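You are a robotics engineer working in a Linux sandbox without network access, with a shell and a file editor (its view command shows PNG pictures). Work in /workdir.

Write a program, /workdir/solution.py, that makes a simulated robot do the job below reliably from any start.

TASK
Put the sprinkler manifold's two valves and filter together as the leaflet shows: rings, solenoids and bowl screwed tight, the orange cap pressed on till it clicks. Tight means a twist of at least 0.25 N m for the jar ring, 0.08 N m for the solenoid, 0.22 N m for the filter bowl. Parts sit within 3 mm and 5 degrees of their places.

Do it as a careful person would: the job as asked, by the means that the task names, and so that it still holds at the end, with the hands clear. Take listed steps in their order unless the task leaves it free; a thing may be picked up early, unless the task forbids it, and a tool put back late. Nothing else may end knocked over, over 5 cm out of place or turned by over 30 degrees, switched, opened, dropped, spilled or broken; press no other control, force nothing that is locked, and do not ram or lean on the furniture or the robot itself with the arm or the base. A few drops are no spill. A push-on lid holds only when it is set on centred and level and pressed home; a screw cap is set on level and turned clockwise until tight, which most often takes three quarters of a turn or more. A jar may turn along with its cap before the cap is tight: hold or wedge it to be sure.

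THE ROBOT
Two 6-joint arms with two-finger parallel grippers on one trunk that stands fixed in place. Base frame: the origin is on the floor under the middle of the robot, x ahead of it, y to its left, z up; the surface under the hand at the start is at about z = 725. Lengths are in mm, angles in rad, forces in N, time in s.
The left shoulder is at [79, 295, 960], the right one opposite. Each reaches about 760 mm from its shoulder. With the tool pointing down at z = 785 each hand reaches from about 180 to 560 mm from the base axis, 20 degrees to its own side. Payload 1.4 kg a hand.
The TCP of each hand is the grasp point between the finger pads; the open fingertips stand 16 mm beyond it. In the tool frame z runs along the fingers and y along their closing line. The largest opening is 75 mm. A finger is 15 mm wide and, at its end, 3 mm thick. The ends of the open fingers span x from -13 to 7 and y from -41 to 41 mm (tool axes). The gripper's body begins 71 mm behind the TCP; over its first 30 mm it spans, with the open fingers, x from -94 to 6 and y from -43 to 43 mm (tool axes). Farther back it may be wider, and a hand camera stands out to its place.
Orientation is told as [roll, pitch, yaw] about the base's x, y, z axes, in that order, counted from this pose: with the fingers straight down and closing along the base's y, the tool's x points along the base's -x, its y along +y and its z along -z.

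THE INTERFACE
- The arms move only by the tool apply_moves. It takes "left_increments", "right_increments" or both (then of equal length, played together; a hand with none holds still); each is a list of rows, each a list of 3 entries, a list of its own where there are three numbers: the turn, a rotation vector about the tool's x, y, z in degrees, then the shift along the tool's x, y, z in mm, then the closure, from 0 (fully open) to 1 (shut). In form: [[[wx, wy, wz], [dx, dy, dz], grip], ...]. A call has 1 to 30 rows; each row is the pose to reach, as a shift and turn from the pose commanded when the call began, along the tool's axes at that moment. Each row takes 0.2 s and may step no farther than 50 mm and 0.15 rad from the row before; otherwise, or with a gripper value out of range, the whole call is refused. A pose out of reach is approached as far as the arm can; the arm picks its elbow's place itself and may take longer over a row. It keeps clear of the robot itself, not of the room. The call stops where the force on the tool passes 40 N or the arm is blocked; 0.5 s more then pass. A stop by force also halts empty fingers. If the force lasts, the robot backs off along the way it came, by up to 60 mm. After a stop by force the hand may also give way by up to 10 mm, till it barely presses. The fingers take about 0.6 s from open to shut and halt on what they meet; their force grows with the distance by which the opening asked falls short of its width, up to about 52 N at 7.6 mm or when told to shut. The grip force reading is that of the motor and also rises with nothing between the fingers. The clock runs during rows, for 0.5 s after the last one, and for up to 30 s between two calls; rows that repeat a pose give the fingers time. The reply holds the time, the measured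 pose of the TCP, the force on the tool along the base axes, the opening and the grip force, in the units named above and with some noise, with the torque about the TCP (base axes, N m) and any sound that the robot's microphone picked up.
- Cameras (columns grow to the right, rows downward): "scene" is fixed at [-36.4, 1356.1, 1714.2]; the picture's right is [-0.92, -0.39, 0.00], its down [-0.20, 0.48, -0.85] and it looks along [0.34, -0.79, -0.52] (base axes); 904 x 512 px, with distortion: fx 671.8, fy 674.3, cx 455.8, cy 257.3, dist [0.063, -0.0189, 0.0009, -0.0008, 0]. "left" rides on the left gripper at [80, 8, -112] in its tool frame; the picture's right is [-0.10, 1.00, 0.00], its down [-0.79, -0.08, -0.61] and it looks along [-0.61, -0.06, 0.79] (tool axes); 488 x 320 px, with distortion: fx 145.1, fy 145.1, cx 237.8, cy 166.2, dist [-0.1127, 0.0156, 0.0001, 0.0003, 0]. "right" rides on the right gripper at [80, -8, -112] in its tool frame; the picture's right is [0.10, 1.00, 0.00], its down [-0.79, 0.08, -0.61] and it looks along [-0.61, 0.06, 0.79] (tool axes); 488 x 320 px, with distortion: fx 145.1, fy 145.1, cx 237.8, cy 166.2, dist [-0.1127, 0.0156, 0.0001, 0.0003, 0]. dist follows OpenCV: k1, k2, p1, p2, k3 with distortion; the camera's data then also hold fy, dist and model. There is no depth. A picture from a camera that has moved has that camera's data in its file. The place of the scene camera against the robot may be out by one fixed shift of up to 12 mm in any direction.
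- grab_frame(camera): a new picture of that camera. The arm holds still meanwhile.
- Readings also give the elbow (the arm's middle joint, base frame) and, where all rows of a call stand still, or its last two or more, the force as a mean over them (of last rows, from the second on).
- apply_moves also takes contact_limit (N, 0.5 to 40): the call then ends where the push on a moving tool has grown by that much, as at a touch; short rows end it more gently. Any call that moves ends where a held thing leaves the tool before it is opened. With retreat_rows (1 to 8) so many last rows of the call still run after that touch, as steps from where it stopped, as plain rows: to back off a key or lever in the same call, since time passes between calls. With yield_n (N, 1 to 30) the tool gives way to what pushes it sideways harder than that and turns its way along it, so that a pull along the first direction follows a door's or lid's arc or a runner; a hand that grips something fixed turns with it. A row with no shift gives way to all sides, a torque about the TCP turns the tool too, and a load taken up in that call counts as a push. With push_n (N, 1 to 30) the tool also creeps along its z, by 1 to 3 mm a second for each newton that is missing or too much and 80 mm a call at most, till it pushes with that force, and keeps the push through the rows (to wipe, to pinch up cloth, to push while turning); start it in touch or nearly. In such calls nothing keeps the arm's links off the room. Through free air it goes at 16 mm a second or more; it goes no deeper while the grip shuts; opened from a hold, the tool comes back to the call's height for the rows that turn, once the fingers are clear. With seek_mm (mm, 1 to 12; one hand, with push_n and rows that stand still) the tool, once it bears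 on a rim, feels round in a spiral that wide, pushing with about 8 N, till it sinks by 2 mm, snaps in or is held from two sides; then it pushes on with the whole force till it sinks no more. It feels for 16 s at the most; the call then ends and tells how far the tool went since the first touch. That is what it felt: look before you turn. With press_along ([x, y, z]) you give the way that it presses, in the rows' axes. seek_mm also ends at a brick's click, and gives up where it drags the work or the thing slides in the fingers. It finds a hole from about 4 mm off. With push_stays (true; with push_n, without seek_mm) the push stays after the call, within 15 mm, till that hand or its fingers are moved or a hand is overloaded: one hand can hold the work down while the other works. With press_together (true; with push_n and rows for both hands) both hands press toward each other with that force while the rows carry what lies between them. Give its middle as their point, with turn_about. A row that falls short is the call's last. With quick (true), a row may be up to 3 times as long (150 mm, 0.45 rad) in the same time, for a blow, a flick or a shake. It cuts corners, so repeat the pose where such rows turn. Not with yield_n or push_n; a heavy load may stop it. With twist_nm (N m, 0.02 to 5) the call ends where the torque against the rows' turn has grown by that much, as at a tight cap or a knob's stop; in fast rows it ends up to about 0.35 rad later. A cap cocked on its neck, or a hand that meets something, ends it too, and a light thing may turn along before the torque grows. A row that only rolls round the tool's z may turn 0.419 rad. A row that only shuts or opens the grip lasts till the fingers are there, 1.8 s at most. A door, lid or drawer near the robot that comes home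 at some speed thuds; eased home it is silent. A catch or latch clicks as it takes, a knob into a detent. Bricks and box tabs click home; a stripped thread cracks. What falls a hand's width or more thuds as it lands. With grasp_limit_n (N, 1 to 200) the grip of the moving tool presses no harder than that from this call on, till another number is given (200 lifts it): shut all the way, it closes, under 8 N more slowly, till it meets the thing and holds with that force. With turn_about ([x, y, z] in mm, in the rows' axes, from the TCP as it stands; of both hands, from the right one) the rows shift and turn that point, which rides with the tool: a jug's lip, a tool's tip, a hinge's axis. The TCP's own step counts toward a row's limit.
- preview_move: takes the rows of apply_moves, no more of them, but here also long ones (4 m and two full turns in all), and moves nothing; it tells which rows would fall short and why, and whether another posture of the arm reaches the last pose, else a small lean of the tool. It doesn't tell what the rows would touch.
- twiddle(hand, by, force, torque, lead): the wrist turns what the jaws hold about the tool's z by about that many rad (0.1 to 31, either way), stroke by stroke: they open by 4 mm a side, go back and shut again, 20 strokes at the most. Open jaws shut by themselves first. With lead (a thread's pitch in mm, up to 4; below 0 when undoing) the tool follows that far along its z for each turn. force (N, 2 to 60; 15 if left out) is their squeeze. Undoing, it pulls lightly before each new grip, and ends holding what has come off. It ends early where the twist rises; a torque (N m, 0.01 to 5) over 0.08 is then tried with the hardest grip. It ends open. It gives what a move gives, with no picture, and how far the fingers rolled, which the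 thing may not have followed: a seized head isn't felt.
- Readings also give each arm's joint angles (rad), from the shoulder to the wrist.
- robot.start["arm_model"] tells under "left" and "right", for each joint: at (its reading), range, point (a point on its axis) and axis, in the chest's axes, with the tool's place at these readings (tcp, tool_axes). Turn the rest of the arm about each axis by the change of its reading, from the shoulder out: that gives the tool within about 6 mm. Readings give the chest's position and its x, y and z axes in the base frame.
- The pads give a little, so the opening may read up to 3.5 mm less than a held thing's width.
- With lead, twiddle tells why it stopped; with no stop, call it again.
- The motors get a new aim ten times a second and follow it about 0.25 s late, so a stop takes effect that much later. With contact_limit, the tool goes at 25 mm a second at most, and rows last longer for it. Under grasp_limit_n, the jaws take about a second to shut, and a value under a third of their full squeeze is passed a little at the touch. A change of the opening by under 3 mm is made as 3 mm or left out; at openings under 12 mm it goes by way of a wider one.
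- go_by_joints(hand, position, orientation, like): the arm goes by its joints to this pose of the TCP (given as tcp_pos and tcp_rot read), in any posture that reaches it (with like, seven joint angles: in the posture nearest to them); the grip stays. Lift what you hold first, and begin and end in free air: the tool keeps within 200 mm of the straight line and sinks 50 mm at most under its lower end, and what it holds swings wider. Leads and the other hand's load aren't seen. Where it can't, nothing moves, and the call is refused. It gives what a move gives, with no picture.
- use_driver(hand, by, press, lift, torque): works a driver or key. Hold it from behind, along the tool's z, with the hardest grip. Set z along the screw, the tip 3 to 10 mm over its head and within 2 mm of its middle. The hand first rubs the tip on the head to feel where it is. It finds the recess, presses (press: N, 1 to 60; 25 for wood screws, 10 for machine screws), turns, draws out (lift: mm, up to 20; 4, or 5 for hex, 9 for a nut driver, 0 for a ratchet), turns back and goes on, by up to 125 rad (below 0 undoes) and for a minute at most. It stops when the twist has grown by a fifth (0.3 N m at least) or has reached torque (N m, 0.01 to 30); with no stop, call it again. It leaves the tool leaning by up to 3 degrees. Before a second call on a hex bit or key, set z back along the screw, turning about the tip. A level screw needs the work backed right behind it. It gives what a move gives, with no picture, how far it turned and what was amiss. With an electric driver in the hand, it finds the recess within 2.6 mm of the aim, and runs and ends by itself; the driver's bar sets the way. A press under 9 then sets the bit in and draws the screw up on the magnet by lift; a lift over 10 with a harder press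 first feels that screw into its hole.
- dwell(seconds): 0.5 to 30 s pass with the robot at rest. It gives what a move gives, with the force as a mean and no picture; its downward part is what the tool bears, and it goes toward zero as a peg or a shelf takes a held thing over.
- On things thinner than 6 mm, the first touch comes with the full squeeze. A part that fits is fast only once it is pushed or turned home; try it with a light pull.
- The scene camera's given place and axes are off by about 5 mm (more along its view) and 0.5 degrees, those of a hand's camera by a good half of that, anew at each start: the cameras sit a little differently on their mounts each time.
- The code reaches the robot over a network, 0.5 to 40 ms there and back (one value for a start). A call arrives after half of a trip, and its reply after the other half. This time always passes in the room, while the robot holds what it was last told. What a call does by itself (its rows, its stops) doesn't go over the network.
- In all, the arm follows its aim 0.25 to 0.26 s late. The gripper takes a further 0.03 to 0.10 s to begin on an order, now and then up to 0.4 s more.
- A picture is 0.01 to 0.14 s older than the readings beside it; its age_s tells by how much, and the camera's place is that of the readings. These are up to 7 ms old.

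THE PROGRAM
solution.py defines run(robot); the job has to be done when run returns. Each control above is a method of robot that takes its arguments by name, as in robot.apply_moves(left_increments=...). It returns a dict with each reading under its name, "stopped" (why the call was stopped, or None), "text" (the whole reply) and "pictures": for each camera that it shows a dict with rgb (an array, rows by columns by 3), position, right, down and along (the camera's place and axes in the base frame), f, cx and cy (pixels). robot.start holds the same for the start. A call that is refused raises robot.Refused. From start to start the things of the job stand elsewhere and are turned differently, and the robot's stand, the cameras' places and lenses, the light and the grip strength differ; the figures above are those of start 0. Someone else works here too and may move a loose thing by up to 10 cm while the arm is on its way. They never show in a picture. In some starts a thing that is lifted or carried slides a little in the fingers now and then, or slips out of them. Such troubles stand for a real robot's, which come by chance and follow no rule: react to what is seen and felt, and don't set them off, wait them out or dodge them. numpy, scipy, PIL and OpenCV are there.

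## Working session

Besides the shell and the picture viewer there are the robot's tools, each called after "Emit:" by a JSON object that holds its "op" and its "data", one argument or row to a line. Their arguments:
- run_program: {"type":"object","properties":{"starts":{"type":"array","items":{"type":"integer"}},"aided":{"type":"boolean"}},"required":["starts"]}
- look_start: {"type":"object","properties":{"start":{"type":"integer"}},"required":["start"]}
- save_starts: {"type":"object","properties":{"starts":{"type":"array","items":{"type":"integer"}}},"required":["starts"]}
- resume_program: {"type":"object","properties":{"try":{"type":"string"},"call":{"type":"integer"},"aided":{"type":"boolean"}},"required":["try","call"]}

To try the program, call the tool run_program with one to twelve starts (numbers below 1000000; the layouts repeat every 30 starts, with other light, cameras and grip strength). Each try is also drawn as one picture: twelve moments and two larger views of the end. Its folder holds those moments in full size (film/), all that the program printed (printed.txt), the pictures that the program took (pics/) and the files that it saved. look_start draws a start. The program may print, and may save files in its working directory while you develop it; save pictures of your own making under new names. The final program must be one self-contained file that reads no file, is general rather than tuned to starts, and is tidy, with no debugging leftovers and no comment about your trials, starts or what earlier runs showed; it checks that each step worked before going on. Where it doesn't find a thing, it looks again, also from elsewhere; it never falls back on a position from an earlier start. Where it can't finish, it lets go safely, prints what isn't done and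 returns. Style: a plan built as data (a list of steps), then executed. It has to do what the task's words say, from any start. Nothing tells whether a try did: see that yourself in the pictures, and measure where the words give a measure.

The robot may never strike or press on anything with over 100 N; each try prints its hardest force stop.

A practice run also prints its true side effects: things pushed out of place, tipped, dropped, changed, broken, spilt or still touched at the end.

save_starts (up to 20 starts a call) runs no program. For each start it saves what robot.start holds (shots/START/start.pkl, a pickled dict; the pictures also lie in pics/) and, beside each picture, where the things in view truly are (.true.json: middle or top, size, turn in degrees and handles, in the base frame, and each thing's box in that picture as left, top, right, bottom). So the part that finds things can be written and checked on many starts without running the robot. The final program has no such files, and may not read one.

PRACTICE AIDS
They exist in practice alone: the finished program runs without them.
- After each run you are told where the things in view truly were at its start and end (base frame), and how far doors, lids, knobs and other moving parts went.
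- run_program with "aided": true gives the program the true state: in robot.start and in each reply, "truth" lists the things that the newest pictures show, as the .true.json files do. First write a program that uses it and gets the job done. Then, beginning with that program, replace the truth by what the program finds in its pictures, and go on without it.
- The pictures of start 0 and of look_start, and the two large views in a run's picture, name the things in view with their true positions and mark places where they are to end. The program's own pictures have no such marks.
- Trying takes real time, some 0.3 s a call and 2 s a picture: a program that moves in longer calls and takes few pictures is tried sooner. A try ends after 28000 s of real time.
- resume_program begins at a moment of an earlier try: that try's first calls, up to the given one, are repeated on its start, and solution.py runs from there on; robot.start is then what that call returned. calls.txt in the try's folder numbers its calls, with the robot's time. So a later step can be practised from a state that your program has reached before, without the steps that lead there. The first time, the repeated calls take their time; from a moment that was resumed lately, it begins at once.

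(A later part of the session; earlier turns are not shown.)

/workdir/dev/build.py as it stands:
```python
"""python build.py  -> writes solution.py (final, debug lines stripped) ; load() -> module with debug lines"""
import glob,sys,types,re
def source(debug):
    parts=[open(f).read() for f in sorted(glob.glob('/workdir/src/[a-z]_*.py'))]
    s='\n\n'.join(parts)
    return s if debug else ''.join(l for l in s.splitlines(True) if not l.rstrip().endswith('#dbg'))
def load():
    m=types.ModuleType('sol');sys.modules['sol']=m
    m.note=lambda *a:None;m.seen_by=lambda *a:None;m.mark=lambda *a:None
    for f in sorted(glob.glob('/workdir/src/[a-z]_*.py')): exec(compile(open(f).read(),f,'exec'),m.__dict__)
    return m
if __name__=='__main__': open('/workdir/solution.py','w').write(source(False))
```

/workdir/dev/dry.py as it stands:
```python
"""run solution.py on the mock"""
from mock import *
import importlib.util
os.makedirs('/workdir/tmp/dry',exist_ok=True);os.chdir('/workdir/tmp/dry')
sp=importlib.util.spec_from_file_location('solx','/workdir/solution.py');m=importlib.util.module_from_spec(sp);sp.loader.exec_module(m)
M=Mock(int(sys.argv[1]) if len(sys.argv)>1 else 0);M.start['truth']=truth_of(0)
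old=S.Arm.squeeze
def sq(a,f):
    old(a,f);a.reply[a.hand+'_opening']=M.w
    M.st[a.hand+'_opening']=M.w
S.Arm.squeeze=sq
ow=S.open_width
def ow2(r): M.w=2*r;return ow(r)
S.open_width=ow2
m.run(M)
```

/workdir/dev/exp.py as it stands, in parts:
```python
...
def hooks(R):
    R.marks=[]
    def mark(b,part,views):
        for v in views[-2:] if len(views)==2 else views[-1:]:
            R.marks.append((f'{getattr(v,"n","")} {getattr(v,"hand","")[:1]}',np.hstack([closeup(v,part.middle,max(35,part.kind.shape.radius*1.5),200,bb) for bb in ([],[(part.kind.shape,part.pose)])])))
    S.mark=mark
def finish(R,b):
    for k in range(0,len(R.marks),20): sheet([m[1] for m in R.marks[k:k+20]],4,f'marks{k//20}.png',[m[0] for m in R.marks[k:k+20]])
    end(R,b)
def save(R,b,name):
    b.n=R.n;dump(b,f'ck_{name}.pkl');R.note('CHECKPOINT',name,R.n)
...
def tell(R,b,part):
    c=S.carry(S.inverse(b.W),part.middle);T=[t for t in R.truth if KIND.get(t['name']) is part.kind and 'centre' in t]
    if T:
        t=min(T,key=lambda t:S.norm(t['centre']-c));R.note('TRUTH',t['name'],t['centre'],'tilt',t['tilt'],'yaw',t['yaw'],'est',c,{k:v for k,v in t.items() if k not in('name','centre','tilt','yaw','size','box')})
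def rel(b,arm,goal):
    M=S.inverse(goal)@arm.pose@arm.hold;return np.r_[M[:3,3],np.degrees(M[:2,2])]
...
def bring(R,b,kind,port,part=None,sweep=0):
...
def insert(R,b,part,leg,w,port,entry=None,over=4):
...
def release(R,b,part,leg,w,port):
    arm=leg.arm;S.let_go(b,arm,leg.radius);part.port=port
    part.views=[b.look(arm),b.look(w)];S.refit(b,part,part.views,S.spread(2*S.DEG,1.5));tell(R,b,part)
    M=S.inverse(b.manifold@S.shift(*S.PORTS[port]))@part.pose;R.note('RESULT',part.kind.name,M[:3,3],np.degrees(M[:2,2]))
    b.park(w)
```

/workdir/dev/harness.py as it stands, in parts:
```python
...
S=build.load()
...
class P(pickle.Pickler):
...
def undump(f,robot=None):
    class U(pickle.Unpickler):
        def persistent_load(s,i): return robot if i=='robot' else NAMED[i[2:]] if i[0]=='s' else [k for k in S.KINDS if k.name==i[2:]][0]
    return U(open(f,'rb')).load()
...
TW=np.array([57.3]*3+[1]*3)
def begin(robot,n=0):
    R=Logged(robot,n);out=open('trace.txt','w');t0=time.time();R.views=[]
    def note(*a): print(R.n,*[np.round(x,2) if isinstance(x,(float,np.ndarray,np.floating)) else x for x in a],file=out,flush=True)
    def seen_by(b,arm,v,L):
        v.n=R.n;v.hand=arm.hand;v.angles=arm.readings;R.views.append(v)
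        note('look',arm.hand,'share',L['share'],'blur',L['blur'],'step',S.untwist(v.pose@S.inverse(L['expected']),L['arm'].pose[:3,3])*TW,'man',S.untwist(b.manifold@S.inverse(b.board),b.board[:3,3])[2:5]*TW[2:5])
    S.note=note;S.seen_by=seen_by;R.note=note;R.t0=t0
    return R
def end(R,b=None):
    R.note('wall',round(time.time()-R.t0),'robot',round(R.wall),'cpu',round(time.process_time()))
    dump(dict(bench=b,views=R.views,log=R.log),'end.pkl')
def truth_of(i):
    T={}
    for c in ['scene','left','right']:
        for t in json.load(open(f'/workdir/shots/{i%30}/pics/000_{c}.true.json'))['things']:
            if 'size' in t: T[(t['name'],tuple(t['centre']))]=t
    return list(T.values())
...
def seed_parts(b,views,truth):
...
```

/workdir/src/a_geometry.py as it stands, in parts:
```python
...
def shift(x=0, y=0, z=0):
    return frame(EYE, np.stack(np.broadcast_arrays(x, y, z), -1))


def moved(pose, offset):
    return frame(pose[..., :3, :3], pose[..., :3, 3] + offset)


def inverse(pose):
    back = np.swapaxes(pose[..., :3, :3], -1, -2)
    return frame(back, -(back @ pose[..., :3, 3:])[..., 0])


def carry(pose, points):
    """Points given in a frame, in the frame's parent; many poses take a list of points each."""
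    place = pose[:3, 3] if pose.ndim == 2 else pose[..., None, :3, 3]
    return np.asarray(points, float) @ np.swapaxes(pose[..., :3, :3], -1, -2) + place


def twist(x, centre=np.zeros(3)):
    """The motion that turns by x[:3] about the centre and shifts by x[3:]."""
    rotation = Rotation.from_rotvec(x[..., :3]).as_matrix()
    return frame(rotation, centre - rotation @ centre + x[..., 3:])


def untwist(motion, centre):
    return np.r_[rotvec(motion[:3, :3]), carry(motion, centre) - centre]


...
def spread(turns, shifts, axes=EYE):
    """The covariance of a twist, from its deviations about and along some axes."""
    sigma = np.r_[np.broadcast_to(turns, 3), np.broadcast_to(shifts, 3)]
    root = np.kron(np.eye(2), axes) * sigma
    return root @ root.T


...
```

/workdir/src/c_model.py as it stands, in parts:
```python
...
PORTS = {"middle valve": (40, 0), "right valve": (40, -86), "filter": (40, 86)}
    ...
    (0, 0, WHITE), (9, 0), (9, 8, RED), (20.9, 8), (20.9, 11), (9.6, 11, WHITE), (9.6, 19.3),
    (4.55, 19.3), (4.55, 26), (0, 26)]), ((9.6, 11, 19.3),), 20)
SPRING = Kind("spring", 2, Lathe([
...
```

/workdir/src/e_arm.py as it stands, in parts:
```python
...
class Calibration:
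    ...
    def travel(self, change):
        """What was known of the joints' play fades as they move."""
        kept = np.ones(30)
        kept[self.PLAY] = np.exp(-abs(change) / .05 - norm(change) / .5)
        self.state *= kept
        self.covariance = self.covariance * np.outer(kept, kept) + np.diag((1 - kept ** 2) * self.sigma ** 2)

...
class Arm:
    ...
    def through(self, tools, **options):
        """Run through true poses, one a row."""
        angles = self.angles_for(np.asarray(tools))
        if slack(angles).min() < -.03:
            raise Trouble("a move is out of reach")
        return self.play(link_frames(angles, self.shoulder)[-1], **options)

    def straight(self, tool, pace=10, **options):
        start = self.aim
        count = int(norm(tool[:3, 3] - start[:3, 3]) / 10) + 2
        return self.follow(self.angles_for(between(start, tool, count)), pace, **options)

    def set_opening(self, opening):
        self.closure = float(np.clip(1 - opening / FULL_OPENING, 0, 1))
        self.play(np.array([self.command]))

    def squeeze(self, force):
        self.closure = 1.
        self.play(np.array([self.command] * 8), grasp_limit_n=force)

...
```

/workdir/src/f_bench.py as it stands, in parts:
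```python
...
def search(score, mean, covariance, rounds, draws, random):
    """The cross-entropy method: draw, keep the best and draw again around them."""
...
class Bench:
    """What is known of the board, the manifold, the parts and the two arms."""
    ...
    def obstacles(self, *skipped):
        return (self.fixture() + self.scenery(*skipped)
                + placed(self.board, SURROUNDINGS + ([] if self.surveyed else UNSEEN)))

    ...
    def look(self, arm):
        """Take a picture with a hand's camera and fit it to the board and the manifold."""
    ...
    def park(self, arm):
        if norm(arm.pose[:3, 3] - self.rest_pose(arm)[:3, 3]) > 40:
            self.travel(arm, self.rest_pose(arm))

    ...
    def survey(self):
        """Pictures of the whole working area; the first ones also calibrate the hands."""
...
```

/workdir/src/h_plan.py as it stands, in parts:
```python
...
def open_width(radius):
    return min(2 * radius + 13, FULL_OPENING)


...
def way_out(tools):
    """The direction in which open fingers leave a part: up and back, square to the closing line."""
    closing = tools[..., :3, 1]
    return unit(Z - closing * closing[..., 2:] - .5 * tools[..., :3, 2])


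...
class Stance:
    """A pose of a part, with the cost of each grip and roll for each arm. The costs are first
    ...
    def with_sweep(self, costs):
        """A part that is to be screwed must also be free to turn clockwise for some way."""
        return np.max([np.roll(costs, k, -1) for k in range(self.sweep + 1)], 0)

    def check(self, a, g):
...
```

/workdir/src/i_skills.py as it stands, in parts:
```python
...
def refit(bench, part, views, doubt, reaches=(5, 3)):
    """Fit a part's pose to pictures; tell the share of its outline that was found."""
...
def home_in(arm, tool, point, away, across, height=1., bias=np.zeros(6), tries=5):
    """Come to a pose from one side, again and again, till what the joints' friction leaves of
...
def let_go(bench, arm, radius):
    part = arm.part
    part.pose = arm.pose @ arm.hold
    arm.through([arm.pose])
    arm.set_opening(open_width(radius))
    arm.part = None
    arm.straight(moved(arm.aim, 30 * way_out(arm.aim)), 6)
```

View /workdir/runs/010_start0/marks0.png

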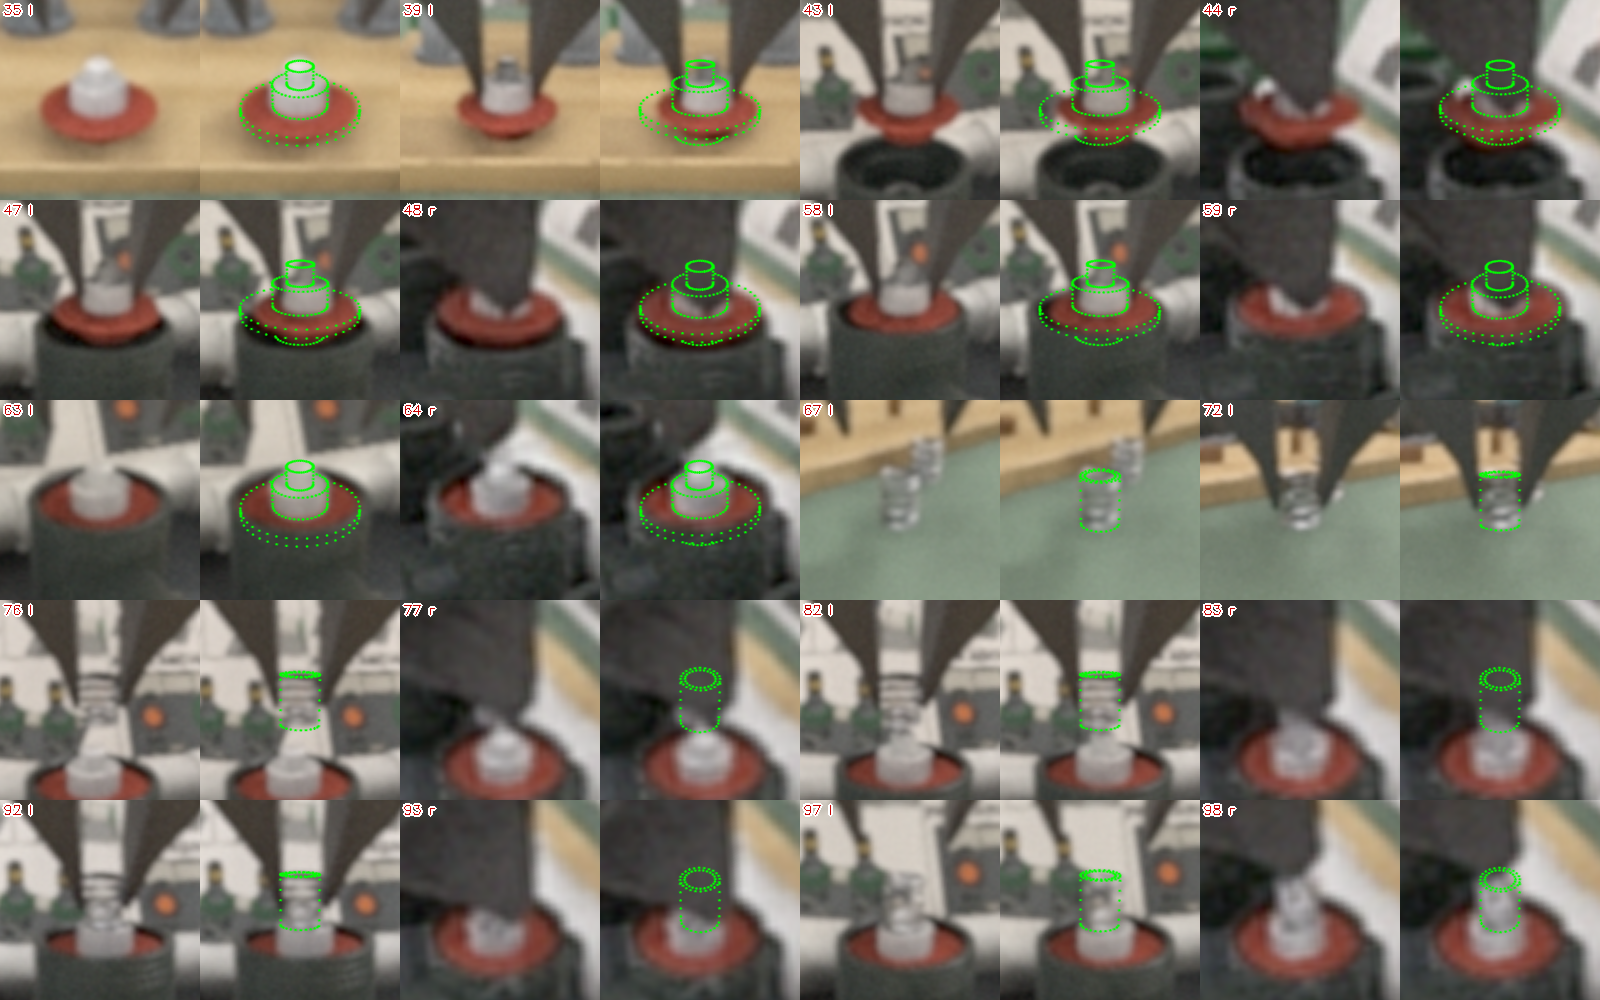

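```bash
cd /workdir/runs; for d in 006_* 009_* 010*; do echo $d; ls -l --time-style=full-iso $d | awk '{print $7,$9}' | head -12 | tr '\n' ' '; echo; done; head -60 010_start0/calls.txt | cut -c1-150 | tail -32; cd ../dev; python - <<'EOF'
from harness import *
d=undump('/workdir/runs/010_start0/end.pkl')
print(d['log'][56]['text']);print(d['log'][56].keys())
print([t for t in d['log'][-2]['truth'] if t['name'] in('bonnet','sprinkler manifold','manifold board')])
EOF
```

```text
006_start0
  00:00:00.000000000 calls.txt 14:28:30.808272389 film 00:00:00.000000000 film.png 14:28:22.552272041 log.pkl 14:28:20.198088390 pics 14:28:15.164271729 printed.txt 14:25:57.314586322 solution.py 
006_start11
  00:00:00.000000000 calls.txt 14:28:45.836273023 film 00:00:00.000000000 film.png 14:28:38.280272704 log.pkl 14:28:36.486825840 pics 14:28:31.884289628 printed.txt 14:25:56.921161220 solution.py 
006_start3
  00:00:00.000000000 calls.txt 14:28:42.912272899 film 00:00:00.000000000 film.png 14:28:35.552272589 log.pkl 14:28:34.001716233 pics 14:28:28.780272303 printed.txt 14:25:55.752346914 solution.py 
009_start27
  00:00:00.000000000 calls.txt 15:10:31.548378709 end.pkl 15:10:37.284378951 film 00:00:00.000000000 film.png 15:10:31.332378700 pics 15:09:48.625159750 printed.txt 15:09:48.313831378 solution.py 15:10:31.432378705 trace.txt 
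009_start8
  00:00:00.000000000 calls.txt 15:10:26.764378508 end.pkl 15:10:32.392378745 film 00:00:00.000000000 film.png 15:10:26.529991442 pics 15:09:47.424376848 printed.txt 15:09:47.125159797 solution.py 15:10:26.632378502 trace.txt 
010_start0
  00:00:00.000000000 calls.txt 18:19:38.516857306 ck_bonnet.pkl 18:17:02.628850730 ck_diaphragm.pkl 18:18:11.332853628 ck_spring.pkl 18:15:45.480847477 ck_survey.pkl 18:19:38.912857322 end.pkl 18:19:52.444857893 film 00:00:00.000000000 film.png 18:19:38.576857308 marks0.png 18:19:38.612857310 marks1.png 18:19:34.970998724 pics 
29 37.9 s apply_moves
30 37.9 s grab_frame
31 40.8 s apply_moves
32 40.8 s grab_frame
33 46.6 s apply_moves
34 48.9 s apply_moves
35 48.9 s grab_frame
36 51.0 s apply_moves
37 53.4 s apply_moves
38 56.3 s apply_moves
39 56.3 s grab_frame
40 58.3 s apply_moves
41 62.7 s apply_moves
42 66.8 s apply_moves
43 66.8 s grab_frame
44 66.9 s grab_frame
45 68.3 s apply_moves
46 70.7 s apply_moves
47 70.7 s grab_frame
48 70.7 s grab_frame
49 71.9 s apply_moves
50 74.2 s apply_moves
51 76.5 s apply_moves
52 78.9 s apply_moves
53 81.2 s apply_moves
54 82.3 s apply_moves
55 83.4 s apply_moves
56 84.6 s apply_moves
57 85.7 s apply_moves
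58 85.7 s grab_frame
59 85.8 s grab_frame
60 86.6 s apply_moves
time_s: 85.7
left_tcp_pos: [626.1, 49.1, 799.3]
left_tcp_rot: [-0.075, -0.656, -0.278]
left_wrist_force: [-10.8, 6.3, 9.4]
left_moment: [-0.1, -0.12, -0.02]
left_opening: 15.4
left_gripper_force: 18.4
left_joint angles: [0.412, 1.141, 0.0, 0.887, 0.454, 1.578, 0.106]
left_elbow: [298.1, 195.9, 1069.9]
right_tcp_pos: [565.3, -54.7, 913.8]
right_tcp_rot: [0.064, -0.876, 1.043]
right_wrist_force: [-1.8, -1.2, 0.3]
right_moment: [-0.04, 0.03, -0.05]
right_opening: 74.9
right_gripper_force: 0.0
right_joint angles: [0.319, 0.721, 0.0, 1.279, 0.449, 0.981, -0.536]
right_elbow: [244.1, -239.0, 1158.0]
left joints allow a turn about the tool's z of: [2.094, -1.92]
chest position: [-0.1, 0.2, 960.0]
chest axes: [[1.0, 0.0, 0.0003], [0.0, 1.0, -0.0001], [-0.0003, 0.0001, 1.0]]
dict_keys(['stopped', 'text', 'time_s', 'left_tcp_pos', 'left_tcp_rot', 'left_wrist_force', 'left_moment', 'left_opening', 'left_gripper_force', 'left_joint angles', 'left_elbow', 'right_tcp_pos', 'right_tcp_rot', 'right_wrist_force', 'right_moment', 'right_opening', 'right_gripper_force', 'right_joint angles', 'right_elbow', "left joints allow a turn about the tool's z of", 'chest position', 'chest axes', 'truth', 'n', 'call', 'args'])
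[{'name': 'bonnet', 'centre': [631.0, 50.0, 807.0], 'size': [42.0, 42.0, 46.0], 'yaw': -100.0, 'tilt': 0, 'foot_top_z': [783.0, 830.0]}, {'name': 'bonnet', 'centre': [580.0, 254.0, 760.0], 'size': [42.0, 42.0, 46.0], 'yaw': -90.0, 'tilt': 0, 'foot_top_z': [737.0, 783.0]}]
```

```bash
cd /workdir; sed -i 's/((9.6, 11, 19.3),), 20)/((9.6, 11, 19.3),), 7)/' src/c_model.py; cat >> dev/exp.py <<'EOF'
def best_stroke(b,part,pose,only=None):
    st=S.Stance(b,part.kind,pose,b.obstacles(part));best=None
    for sweep in (14,12,10,8,6,5,4,3):
        st.sweep=sweep;st.least=st.with_sweep(st.costs).min(-1)
        if only is not None: st.least[1-only]=np.inf
        while np.isfinite(st.least).any():
            a,g=np.unravel_index((st.least+3*st.grips.costs).argmin(),st.least.shape)
            if st.checked[a,g]: break
            st.check(a,g)
        else: continue
        c=st.least[a,g]+3*st.grips.costs[g]+20/sweep
        if best is None or c<best[0]: best=(c,b.arms[a],st.tool(a,g),sweep*10*S.DEG,st.grips.radii[g])
    return best
def about(c,a): return S.twist(np.r_[0,0,a,0,0,0],c)
def tstate(R,b,arm,part,goal,what):
    lag=S.untwist(arm.aim@S.inverse(arm.pose),goal[:3,3])*TW;M=np.array(arm['moment']);F=np.array(arm['wrist_force']);r=(arm.pose[:3,3]-goal[:3,3])/1000
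    R.note(what,'rel',rel(b,arm,goal),'lag',lag,'F',F,'M',M,'Mz',(M+np.cross(r,F))[2],'w',arm['opening'],arm.reply['stopped'],[l for l in arm.reply['text'].splitlines() if 'sound' in l.lower() or 'heard' in l.lower()])
def screw(R,b,part,leg,w,port,aim,goal,strokes=7,force=None,press=3):
    arm=leg.arm;c=goal[:3,3];b.park(w)
    for k in range(2):
        aim2=aim;aim=about(c,-20*S.DEG)@aim
        arm.through([S.moved(about(c,-a*S.DEG)@aim2,-press*S.Z+(arm.pose@arm.hold)[2,3]*S.Z-c[2]*S.Z) for a in (5,10,15,20)]);tstate(R,b,arm,part,goal,'first')
    S.let_go(b,arm,leg.radius);part.port=port
    for k in range(strokes):
        part.views=[b.look(arm)];S.refit(b,part,part.views,S.spread(1*S.DEG,(.7,.7,1.5)));tell(R,b,part)
        M=S.inverse(b.manifold@S.shift(*S.PORTS[port]))@part.pose;R.note('AT',M[:3,3],np.degrees(M[:2,2]))
        pose=b.manifold@S.shift(*S.PORTS[port],M[2,3]);c=pose[:3,3]
        if k==0:
            cost,arm,tool,span,rad=best_stroke(b,part,pose,b.arms.index(arm));grip=S.inverse(pose)@tool;R.note('stroke',cost,span/S.DEG,np.degrees(np.arccos(-tool[2,2])),S.carry(grip,16*S.Z))
            b.travel(arm,S.moved(tool,20*S.way_out(tool)));save(R,b,'screw'+part.kind.name)
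        tool=pose@grip
        if k: arm.through([about(c,a)@tool for a in np.linspace(-span,0,int(span/.13)+2)[1:]])
        bias=S.home_in(arm,tool,c,5*S.Z,1.2,1.2,tries=2)
        arm.squeeze(force or part.kind.squeeze);arm.part=part;arm.hold=S.inverse(arm.pose)@pose;tstate(R,b,arm,part,goal,'shut')
        n=int(span/(25*S.DEG));A=np.linspace(0,-span,4*n+1)[1:].reshape(n,4)
        for a in A:
            ok=arm.through([S.moved(about(c,x)@S.twist(bias,c)@tool,-(press-1)*S.Z) for x in a]);tstate(R,b,arm,part,goal,f'turn {a[-1]/S.DEG:.0f}')
            if not ok or abs(S.untwist(arm.aim@S.inverse(arm.pose),c)[2])>.12: break
        arm.through([arm.pose]);arm.set_opening(S.open_width(rad));arm.part=None
        if a[-1]>-span+.01: R.note('stalled');break
    part.views=[b.look(arm)];tell(R,b,part)
    arm.straight(S.moved(arm.aim,30*S.way_out(arm.aim)),6)
    part.views=[b.look(arm)];S.refit(b,part,part.views,S.spread(1*S.DEG,(.7,.7,1.5)));tell(R,b,part)
    M=S.inverse(b.manifold@S.shift(*S.PORTS[port]))@part.pose;R.note('RESULT',part.kind.name,M[:3,3],np.degrees(M[:2,2]))
def start_no():
    import re
    m=re.search(r'start(\d+)',os.getcwd());return int(m.group(1)) if m else 0
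EOF
cat > solution.py <<'EOF'
import sys
sys.path.insert(0,'/workdir/dev')
from exp import *
def run(robot):
    R=begin(robot);hooks(R);b=None;n=start_no()
    seq={0:[S.BONNET,S.RING,S.PLUNGER,S.SOLENOID],30:[S.GASKET,S.SCREEN,S.BOWL,S.CAP],60:[S.DIAPHRAGM,S.SPRING,S.BONNET,S.RING,S.PLUNGER,S.SOLENOID],90:[S.SCREEN,S.BOWL,S.CAP],120:[S.BOWL,S.CAP]}[n]
    try:
        b=S.Bench(R);V=b.survey();seed_parts(b,V,[t for t in truth_of(0)]);save(R,b,'survey')
        for k in seq:
            port='middle valve' if k.count==2 else 'filter'
            sc=k in (S.RING,S.SOLENOID,S.BOWL)
            part,leg,w,goal=bring(R,b,k,port,sweep=4*sc)
            aim,goal=insert(R,b,part,leg,w,port,over={S.CAP:14}.get(k,2 if sc else 4))
            if sc: screw(R,b,part,leg,w,port,aim,goal,force=15 if n in (0,90) else None)
            else: release(R,b,part,leg,w,port)
            save(R,b,k.name)
    except Exception: R.note(traceback.format_exc())
    finally: finish(R,b)
EOF
cd dev; python dry.py; grep -v look /workdir/tmp/dry/trace.txt | cut -c1-200 | grep -A12 -E "Traceback|stroke" | head -50;  tail -3 /workdir/tmp/dry/trace.txt
```

```text
85 stroke 3.88 80.0 55.0 [4.81 2.78 7.7 ]
86 CHECKPOINT screwjar ring 86
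87 miss [-0. -0. -0.  0. -0.  0.]
88 shut rel [ 0.    0.02 -9.29 -0.    0.  ] lag [-0. -0. -0. -0. -0. -0.] F [ 0.6  0.4 -0.7] M [-0.01  0.   -0.06] Mz -0.06 w 58.8 None []
89 turn -27 rel [  0.     0.02 -11.29   0.     0.  ] lag [ 0. -0. -0.  0. -0.  0.] F [ 0.6  0.4 -0.7] M [-0.01  0.   -0.06] Mz -0.06 w 0.0 None []
90 turn -53 rel [  0.     0.02 -11.29   0.     0.  ] lag [ 0.  0. -0.  0. -0. -0.] F [ 0.6  0.4 -0.7] M [-0.01  0.   -0.06] Mz -0.06 w 0.0 None []
91 turn -80 rel [  0.     0.02 -11.29   0.     0.  ] lag [-0. -0. -0.  0. -0.  0.] F [ 0.6  0.4 -0.7] M [-0.01  0.   -0.06] Mz -0.07 w 0.0 None []
94 refit jar ring 1 [ 0.17 -0.1   0.   -0.   -0.    1.01] 0.01
94 TRUTH jar ring [678.0, 246.0, 746.0] tilt 0 yaw -90.0 est [629.89  50.93 774.47] {'foot_top_z': [737.0, 755.0]}
94 AT [ 0.05  0.9  28.72] [-0.83  0.53]
96 miss [-0. -0.  0.  0. -0.  0.]
97 shut rel [ 0.01 -0.07 -8.28 -0.    0.  ] lag [-0.  0. -0. -0. -0. -0.] F [ 0.6  0.4 -0.7] M [-0.01  0.   -0.06] Mz -0.06 w 58.8 None []
98 turn -27 rel [  0.    -0.07 -10.28   0.     0.  ] lag [-0. -0. -0. -0. -0.  0.] F [ 0.6  0.4 -0.7] M [-0.01  0.   -0.06] Mz -0.06 w 0.0 None []
--
202 stroke 2.68 100.0 70.0 [ 3.42  1.97 19.73]
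203 CHECKPOINT screwsolenoid 203
204 miss [-0. -0. -0.  0. -0.  0.]
205 shut rel [-0.  0. -8. -0.  0.] lag [ 0.  0. -0.  0. -0. -0.] F [ 0.6  0.4 -0.7] M [-0.01  0.   -0.06] Mz -0.06 w 25.1 None []
206 turn -25 rel [ -0.   0. -10.  -0.   0.] lag [ 0.  0. -0. -0. -0.  0.] F [ 0.6  0.4 -0.7] M [-0.01  0.   -0.06] Mz -0.06 w 0.0 None []
207 turn -50 rel [ -0.   0. -10.   0.   0.] lag [ 0.  0.  0. -0. -0. -0.] F [ 0.6  0.4 -0.7] M [-0.01  0.   -0.06] Mz -0.07 w 0.0 None []
208 turn -75 rel [ -0.   0. -10.   0.   0.] lag [ 0.  0.  0. -0. -0. -0.] F [ 0.6  0.4 -0.7] M [-0.01  0.   -0.06] Mz -0.07 w 0.0 None []
209 turn -100 rel [ -0.   0. -10.   0.   0.] lag [ 0.  0.  0. -0. -0. -0.] F [ 0.6  0.4 -0.7] M [-0.01  0.   -0.06] Mz -0.07 w 0.0 None []
212 refit solenoid 1 [0. 0. 0. 0. 0. 0.] 0.0
212 TRUTH solenoid [413.0, 179.0, 738.0] tilt 90 yaw -179.0 est [630.01  49.99 835.51] {'foot_top_z': [722.0, 753.0]}
212 AT [ 0.   0.  75.5] [-0.  0.]
214 miss [-0. -0. -0.  0. -0. -0.]
215 shut rel [-0.01  0.   -8.   -0.   -0.  ] lag [ 0. -0.  0. -0. -0.  0.] F [ 0.6  0.4 -0.7] M [-0.01  0.   -0.06] Mz -0.06 w 25.1 None []
274 RESULT solenoid [ 0.   0.  75.5] [-0.  0.]
274 CHECKPOINT solenoid 274
274 wall 30 robot 15 cpu 30
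```

Emit:
{"op": "run_program", "data": {
  "starts": [0,30,60,90,120],
  "aided": true
}}

```text
start 0: the program ran to its end; ended at 517 s after 325 calls; force stops 0; side effects: none; picture: runs/011_start0/film.png
truly, at the start (base frame, mm): diaphragm middle [408.0, 271.0, 738.0], turned -171.0 degrees; spring middle [407.0, 39.0, 734.0], turned 52.0 degrees; bonnet middle [580.0, 330.0, 760.0], turned -90.0 degrees; plunger middle [406.0, 100.0, 740.0], turned -96.0 degrees; diaphragm middle [473.0, 296.0, 750.0], turned -147.0 degrees; spring middle [432.0, 1.0, 734.0], turned 141.0 degrees; bonnet middle [580.0, 254.0, 760.0], turned -90.0 degrees; plunger middle [545.0, -107.0, 752.0], turned -152.0 degrees; gasket middle [582.0, -162.0, 747.0], turned -90.0 degrees; filter screen middle [552.0, -231.0, 772.0], turned 149.0 degrees; jar ring middle [701.0, 350.0, 746.0], turned 174.0 degrees; solenoid middle [413.0, 179.0, 738.0], turned -179.0 degrees; jar ring middle [678.0, 246.0, 746.0], turned -90.0 degrees; solenoid middle [390.0, -174.0, 738.0], turned -83.0 degrees; filter bowl middle [721.0, -233.0, 756.0], turned -18.0 degrees; flush cap middle [464.0, -208.0, 744.0], turned 41.0 degrees
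truly, at the end (base frame, mm): diaphragm middle [408.0, 271.0, 738.0], turned -171.0 degrees; spring middle [407.0, 39.0, 734.0], turned 52.0 degrees; bonnet middle [631.0, 50.0, 804.0], turned -117.0 degrees; plunger middle [629.0, 55.0, 829.0], turned -151.0 degrees; diaphragm middle [473.0, 296.0, 750.0], turned -147.0 degrees; spring middle [432.0, 1.0, 734.0], turned 141.0 degrees; bonnet middle [580.0, 254.0, 760.0], turned -90.0 degrees; plunger middle [545.0, -107.0, 752.0], turned -152.0 degrees; gasket middle [582.0, -162.0, 747.0], turned -90.0 degrees; filter screen middle [552.0, -231.0, 772.0], turned 149.0 degrees; jar ring middle [630.0, 50.0, 789.0], turned 138.0 degrees; solenoid middle [650.0, 7.0, 783.0], turned -27.0 degrees; jar ring middle [678.0, 246.0, 746.0], turned -90.0 degrees; solenoid middle [390.0, -174.0, 738.0], turned -83.0 degrees; filter bowl middle [720.0, -238.0, 756.0], turned -103.0 degrees; flush cap middle [464.0, -208.0, 744.0], turned 41.0 degrees

start 30: the program ran to its end; ended at 90 s after 56 calls; force stops 0; side effects: none; picture: runs/011_start30/film.png
truly, at the start (base frame, mm): diaphragm middle [408.0, 271.0, 738.0], turned -171.0 degrees; spring middle [407.0, 39.0, 734.0], turned 52.0 degrees; bonnet middle [580.0, 330.0, 760.0], turned -90.0 degrees; plunger middle [406.0, 100.0, 740.0], turned -96.0 degrees; diaphragm middle [473.0, 296.0, 750.0], turned -147.0 degrees; spring middle [432.0, 1.0, 734.0], turned 141.0 degrees; bonnet middle [580.0, 254.0, 760.0], turned -90.0 degrees; plunger middle [545.0, -107.0, 752.0], turned -152.0 degrees; gasket middle [582.0, -162.0, 747.0], turned -90.0 degrees; filter screen middle [552.0, -231.0, 772.0], turned 149.0 degrees; jar ring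 middle [701.0, 350.0, 746.0], turned 174.0 degrees; solenoid middle [413.0, 179.0, 738.0], turned -179.0 degrees; jar ring middle [678.0, 246.0, 746.0], turned -90.0 degrees; solenoid middle [390.0, -174.0, 738.0], turned -83.0 degrees; filter bowl middle [721.0, -233.0, 756.0], turned -18.0 degrees; flush cap middle [464.0, -208.0, 744.0], turned 41.0 degrees
truly, at the end (base frame, mm): diaphragm middle [408.0, 271.0, 738.0], turned -171.0 degrees; spring middle [407.0, 39.0, 734.0], turned 52.0 degrees; bonnet middle [580.0, 330.0, 760.0], turned -90.0 degrees; plunger middle [406.0, 100.0, 740.0], turned -96.0 degrees; diaphragm middle [473.0, 296.0, 750.0], turned -147.0 degrees; spring middle [336.0, -19.0, 734.0], turned 140.0 degrees; bonnet middle [580.0, 254.0, 760.0], turned -90.0 degrees; plunger middle [545.0, -107.0, 752.0], turned -151.0 degrees; gasket middle [582.0, -162.0, 747.0], turned -89.0 degrees; filter screen middle [552.0, -231.0, 772.0], turned 149.0 degrees; jar ring middle [701.0, 350.0, 746.0], turned 174.0 degrees; solenoid middle [413.0, 179.0, 738.0], turned -179.0 degrees; jar ring middle [678.0, 246.0, 746.0], turned -90.0 degrees; solenoid middle [390.0, -174.0, 738.0], turned -83.0 degrees; filter bowl middle [719.0, -238.0, 756.0], turned -103.0 degrees; flush cap middle [464.0, -208.0, 744.0], turned 41.0 degrees

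start 60: the program ran to its end; ended at 438 s after 282 calls; force stops 0; side effects: none; picture: runs/011_start60/film.png
truly, at the start (base frame, mm): diaphragm middle [408.0, 271.0, 738.0], turned -171.0 degrees; spring middle [407.0, 39.0, 734.0], turned 52.0 degrees; bonnet middle [580.0, 330.0, 760.0], turned -90.0 degrees; plunger middle [406.0, 100.0, 740.0], turned -96.0 degrees; diaphragm middle [473.0, 296.0, 750.0], turned -147.0 degrees; spring middle [432.0, 1.0, 734.0], turned 141.0 degrees; bonnet middle [580.0, 254.0, 760.0], turned -90.0 degrees; plunger middle [545.0, -107.0, 752.0], turned -152.0 degrees; gasket middle [582.0, -162.0, 747.0], turned -90.0 degrees; filter screen middle [552.0, -231.0, 772.0], turned 149.0 degrees; jar ring middle [701.0, 350.0, 746.0], turned 174.0 degrees; solenoid middle [413.0, 179.0, 738.0], turned -179.0 degrees; jar ring middle [678.0, 246.0, 746.0], turned -90.0 degrees; solenoid middle [390.0, -174.0, 738.0], turned -83.0 degrees; filter bowl middle [721.0, -233.0, 756.0], turned -18.0 degrees; flush cap middle [464.0, -208.0, 744.0], turned 41.0 degrees
truly, at the end (base frame, mm): diaphragm middle [416.0, 266.0, 738.0], turned -141.0 degrees; bonnet middle [630.0, 51.0, 807.0], turned -110.0 degrees; plunger middle [630.0, 51.0, 829.0], turned -107.0 degrees; spring middle [432.0, 1.0, 734.0], turned 141.0 degrees; bonnet middle [580.0, 254.0, 760.0], turned -90.0 degrees; plunger middle [545.0, -107.0, 752.0], turned -151.0 degrees; gasket middle [582.0, -162.0, 747.0], turned -90.0 degrees; filter screen middle [552.0, -231.0, 772.0], turned 149.0 degrees; jar ring middle [629.0, 51.0, 789.0], turned 148.0 degrees; solenoid middle [335.0, 269.0, 738.0], turned 26.0 degrees; jar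 ring middle [678.0, 246.0, 746.0], turned -90.0 degrees; solenoid middle [390.0, -174.0, 738.0], turned -83.0 degrees; filter bowl middle [719.0, -237.0, 756.0], turned -103.0 degrees; flush cap middle [464.0, -208.0, 744.0], turned 41.0 degrees; folded teal t-shirt middle [576.0, -427.0, 777.0], turned -90.0 degrees; manifold board middle [590.0, 50.0, 738.0], turned -90.0 degrees

start 90: the program ran to its end; ended at 55 s after 37 calls; force stops 0; side effects: none; picture: runs/011_start90/film.png
truly, at the start (base frame, mm): diaphragm middle [408.0, 271.0, 738.0], turned -171.0 degrees; spring middle [407.0, 39.0, 734.0], turned 52.0 degrees; bonnet middle [580.0, 330.0, 760.0], turned -90.0 degrees; plunger middle [406.0, 100.0, 740.0], turned -96.0 degrees; diaphragm middle [473.0, 296.0, 750.0], turned -147.0 degrees; spring middle [432.0, 1.0, 734.0], turned 141.0 degrees; bonnet middle [580.0, 254.0, 760.0], turned -90.0 degrees; plunger middle [545.0, -107.0, 752.0], turned -151.0 degrees; gasket middle [582.0, -162.0, 747.0], turned -90.0 degrees; filter screen middle [552.0, -231.0, 772.0], turned 149.0 degrees; jar ring middle [701.0, 350.0, 746.0], turned 174.0 degrees; solenoid middle [413.0, 179.0, 738.0], turned -179.0 degrees; jar ring middle [678.0, 246.0, 746.0], turned -90.0 degrees; solenoid middle [390.0, -174.0, 738.0], turned -83.0 degrees; filter bowl middle [721.0, -232.0, 756.0], turned -18.0 degrees; flush cap middle [464.0, -208.0, 744.0], turned 41.0 degrees
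truly, at the end (base frame, mm): diaphragm middle [408.0, 271.0, 738.0], turned -171.0 degrees; bonnet middle [580.0, 330.0, 760.0], turned -90.0 degrees; plunger middle [406.0, 100.0, 740.0], turned -96.0 degrees; diaphragm middle [473.0, 296.0, 750.0], turned -147.0 degrees; spring middle [432.0, 1.0, 734.0], turned 141.0 degrees; bonnet middle [580.0, 254.0, 760.0], turned -90.0 degrees; plunger middle [545.0, -107.0, 752.0], turned -151.0 degrees; gasket middle [582.0, -162.0, 747.0], turned -90.0 degrees; filter screen middle [506.0, -239.0, 750.0], turned 99.0 degrees; jar ring middle [701.0, 350.0, 746.0], turned 174.0 degrees; solenoid middle [413.0, 179.0, 738.0], turned -179.0 degrees; jar ring middle [678.0, 246.0, 746.0], turned -90.0 degrees; filter bowl middle [721.0, -232.0, 756.0], turned -105.0 degrees; flush cap middle [464.0, -208.0, 744.0], turned 41.0 degrees; folded teal t-shirt middle [576.0, -427.0, 777.0], turned -90.0 degrees; folded teal t-shirt middle [583.0, -428.0, 735.0], turned -91.0 degrees

start 120: the program ran to its end; ended at 302 s after 194 calls; force stops 0; side effects: none; picture: runs/011_start120/film.png
truly, at the start (base frame, mm): diaphragm middle [408.0, 271.0, 738.0], turned -171.0 degrees; spring middle [407.0, 39.0, 734.0], turned 52.0 degrees; bonnet middle [580.0, 330.0, 760.0], turned -90.0 degrees; plunger middle [406.0, 100.0, 740.0], turned -96.0 degrees; diaphragm middle [473.0, 296.0, 750.0], turned -147.0 degrees; spring middle [432.0, 1.0, 734.0], turned 141.0 degrees; bonnet middle [580.0, 254.0, 760.0], turned -90.0 degrees; plunger middle [545.0, -107.0, 752.0], turned -152.0 degrees; gasket middle [582.0, -162.0, 747.0], turned -90.0 degrees; filter screen middle [552.0, -231.0, 772.0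], turned 149.0 degrees; jar ring middle [701.0, 350.0, 746.0], turned 174.0 degrees; solenoid middle [413.0, 179.0, 738.0], turned -179.0 degrees; jar ring middle [678.0, 246.0, 746.0], turned -90.0 degrees; solenoid middle [390.0, -174.0, 738.0], turned -83.0 degrees; filter bowl middle [721.0, -233.0, 756.0], turned -18.0 degrees; flush cap middle [464.0, -208.0, 744.0], turned 41.0 degrees
truly, at the end (base frame, mm): diaphragm middle [408.0, 271.0, 738.0], turned -171.0 degrees; spring middle [407.0, 39.0, 734.0], turned 52.0 degrees; bonnet middle [582.0, 330.0, 760.0], turned -90.0 degrees; plunger middle [406.0, 100.0, 740.0], turned -96.0 degrees; diaphragm middle [475.0, 296.0, 750.0], turned -147.0 degrees; spring middle [432.0, 1.0, 734.0], turned 141.0 degrees; bonnet middle [582.0, 254.0, 760.0], turned -90.0 degrees; plunger middle [546.0, -107.0, 752.0], turned -152.0 degrees; gasket middle [583.0, -162.0, 747.0], turned -90.0 degrees; filter screen middle [553.0, -231.0, 772.0], turned 149.0 degrees; jar ring middle [703.0, 350.0, 746.0], turned 174.0 degrees; solenoid middle [413.0, 179.0, 738.0], turned -179.0 degrees; jar ring middle [680.0, 246.0, 746.0], turned -90.0 degrees; solenoid middle [390.0, -174.0, 738.0], turned -83.0 degrees; filter bowl middle [632.0, 136.0, 825.0], turned 142.0 degrees; flush cap middle [637.0, 137.0, 873.0], turned 97.0 degrees
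```

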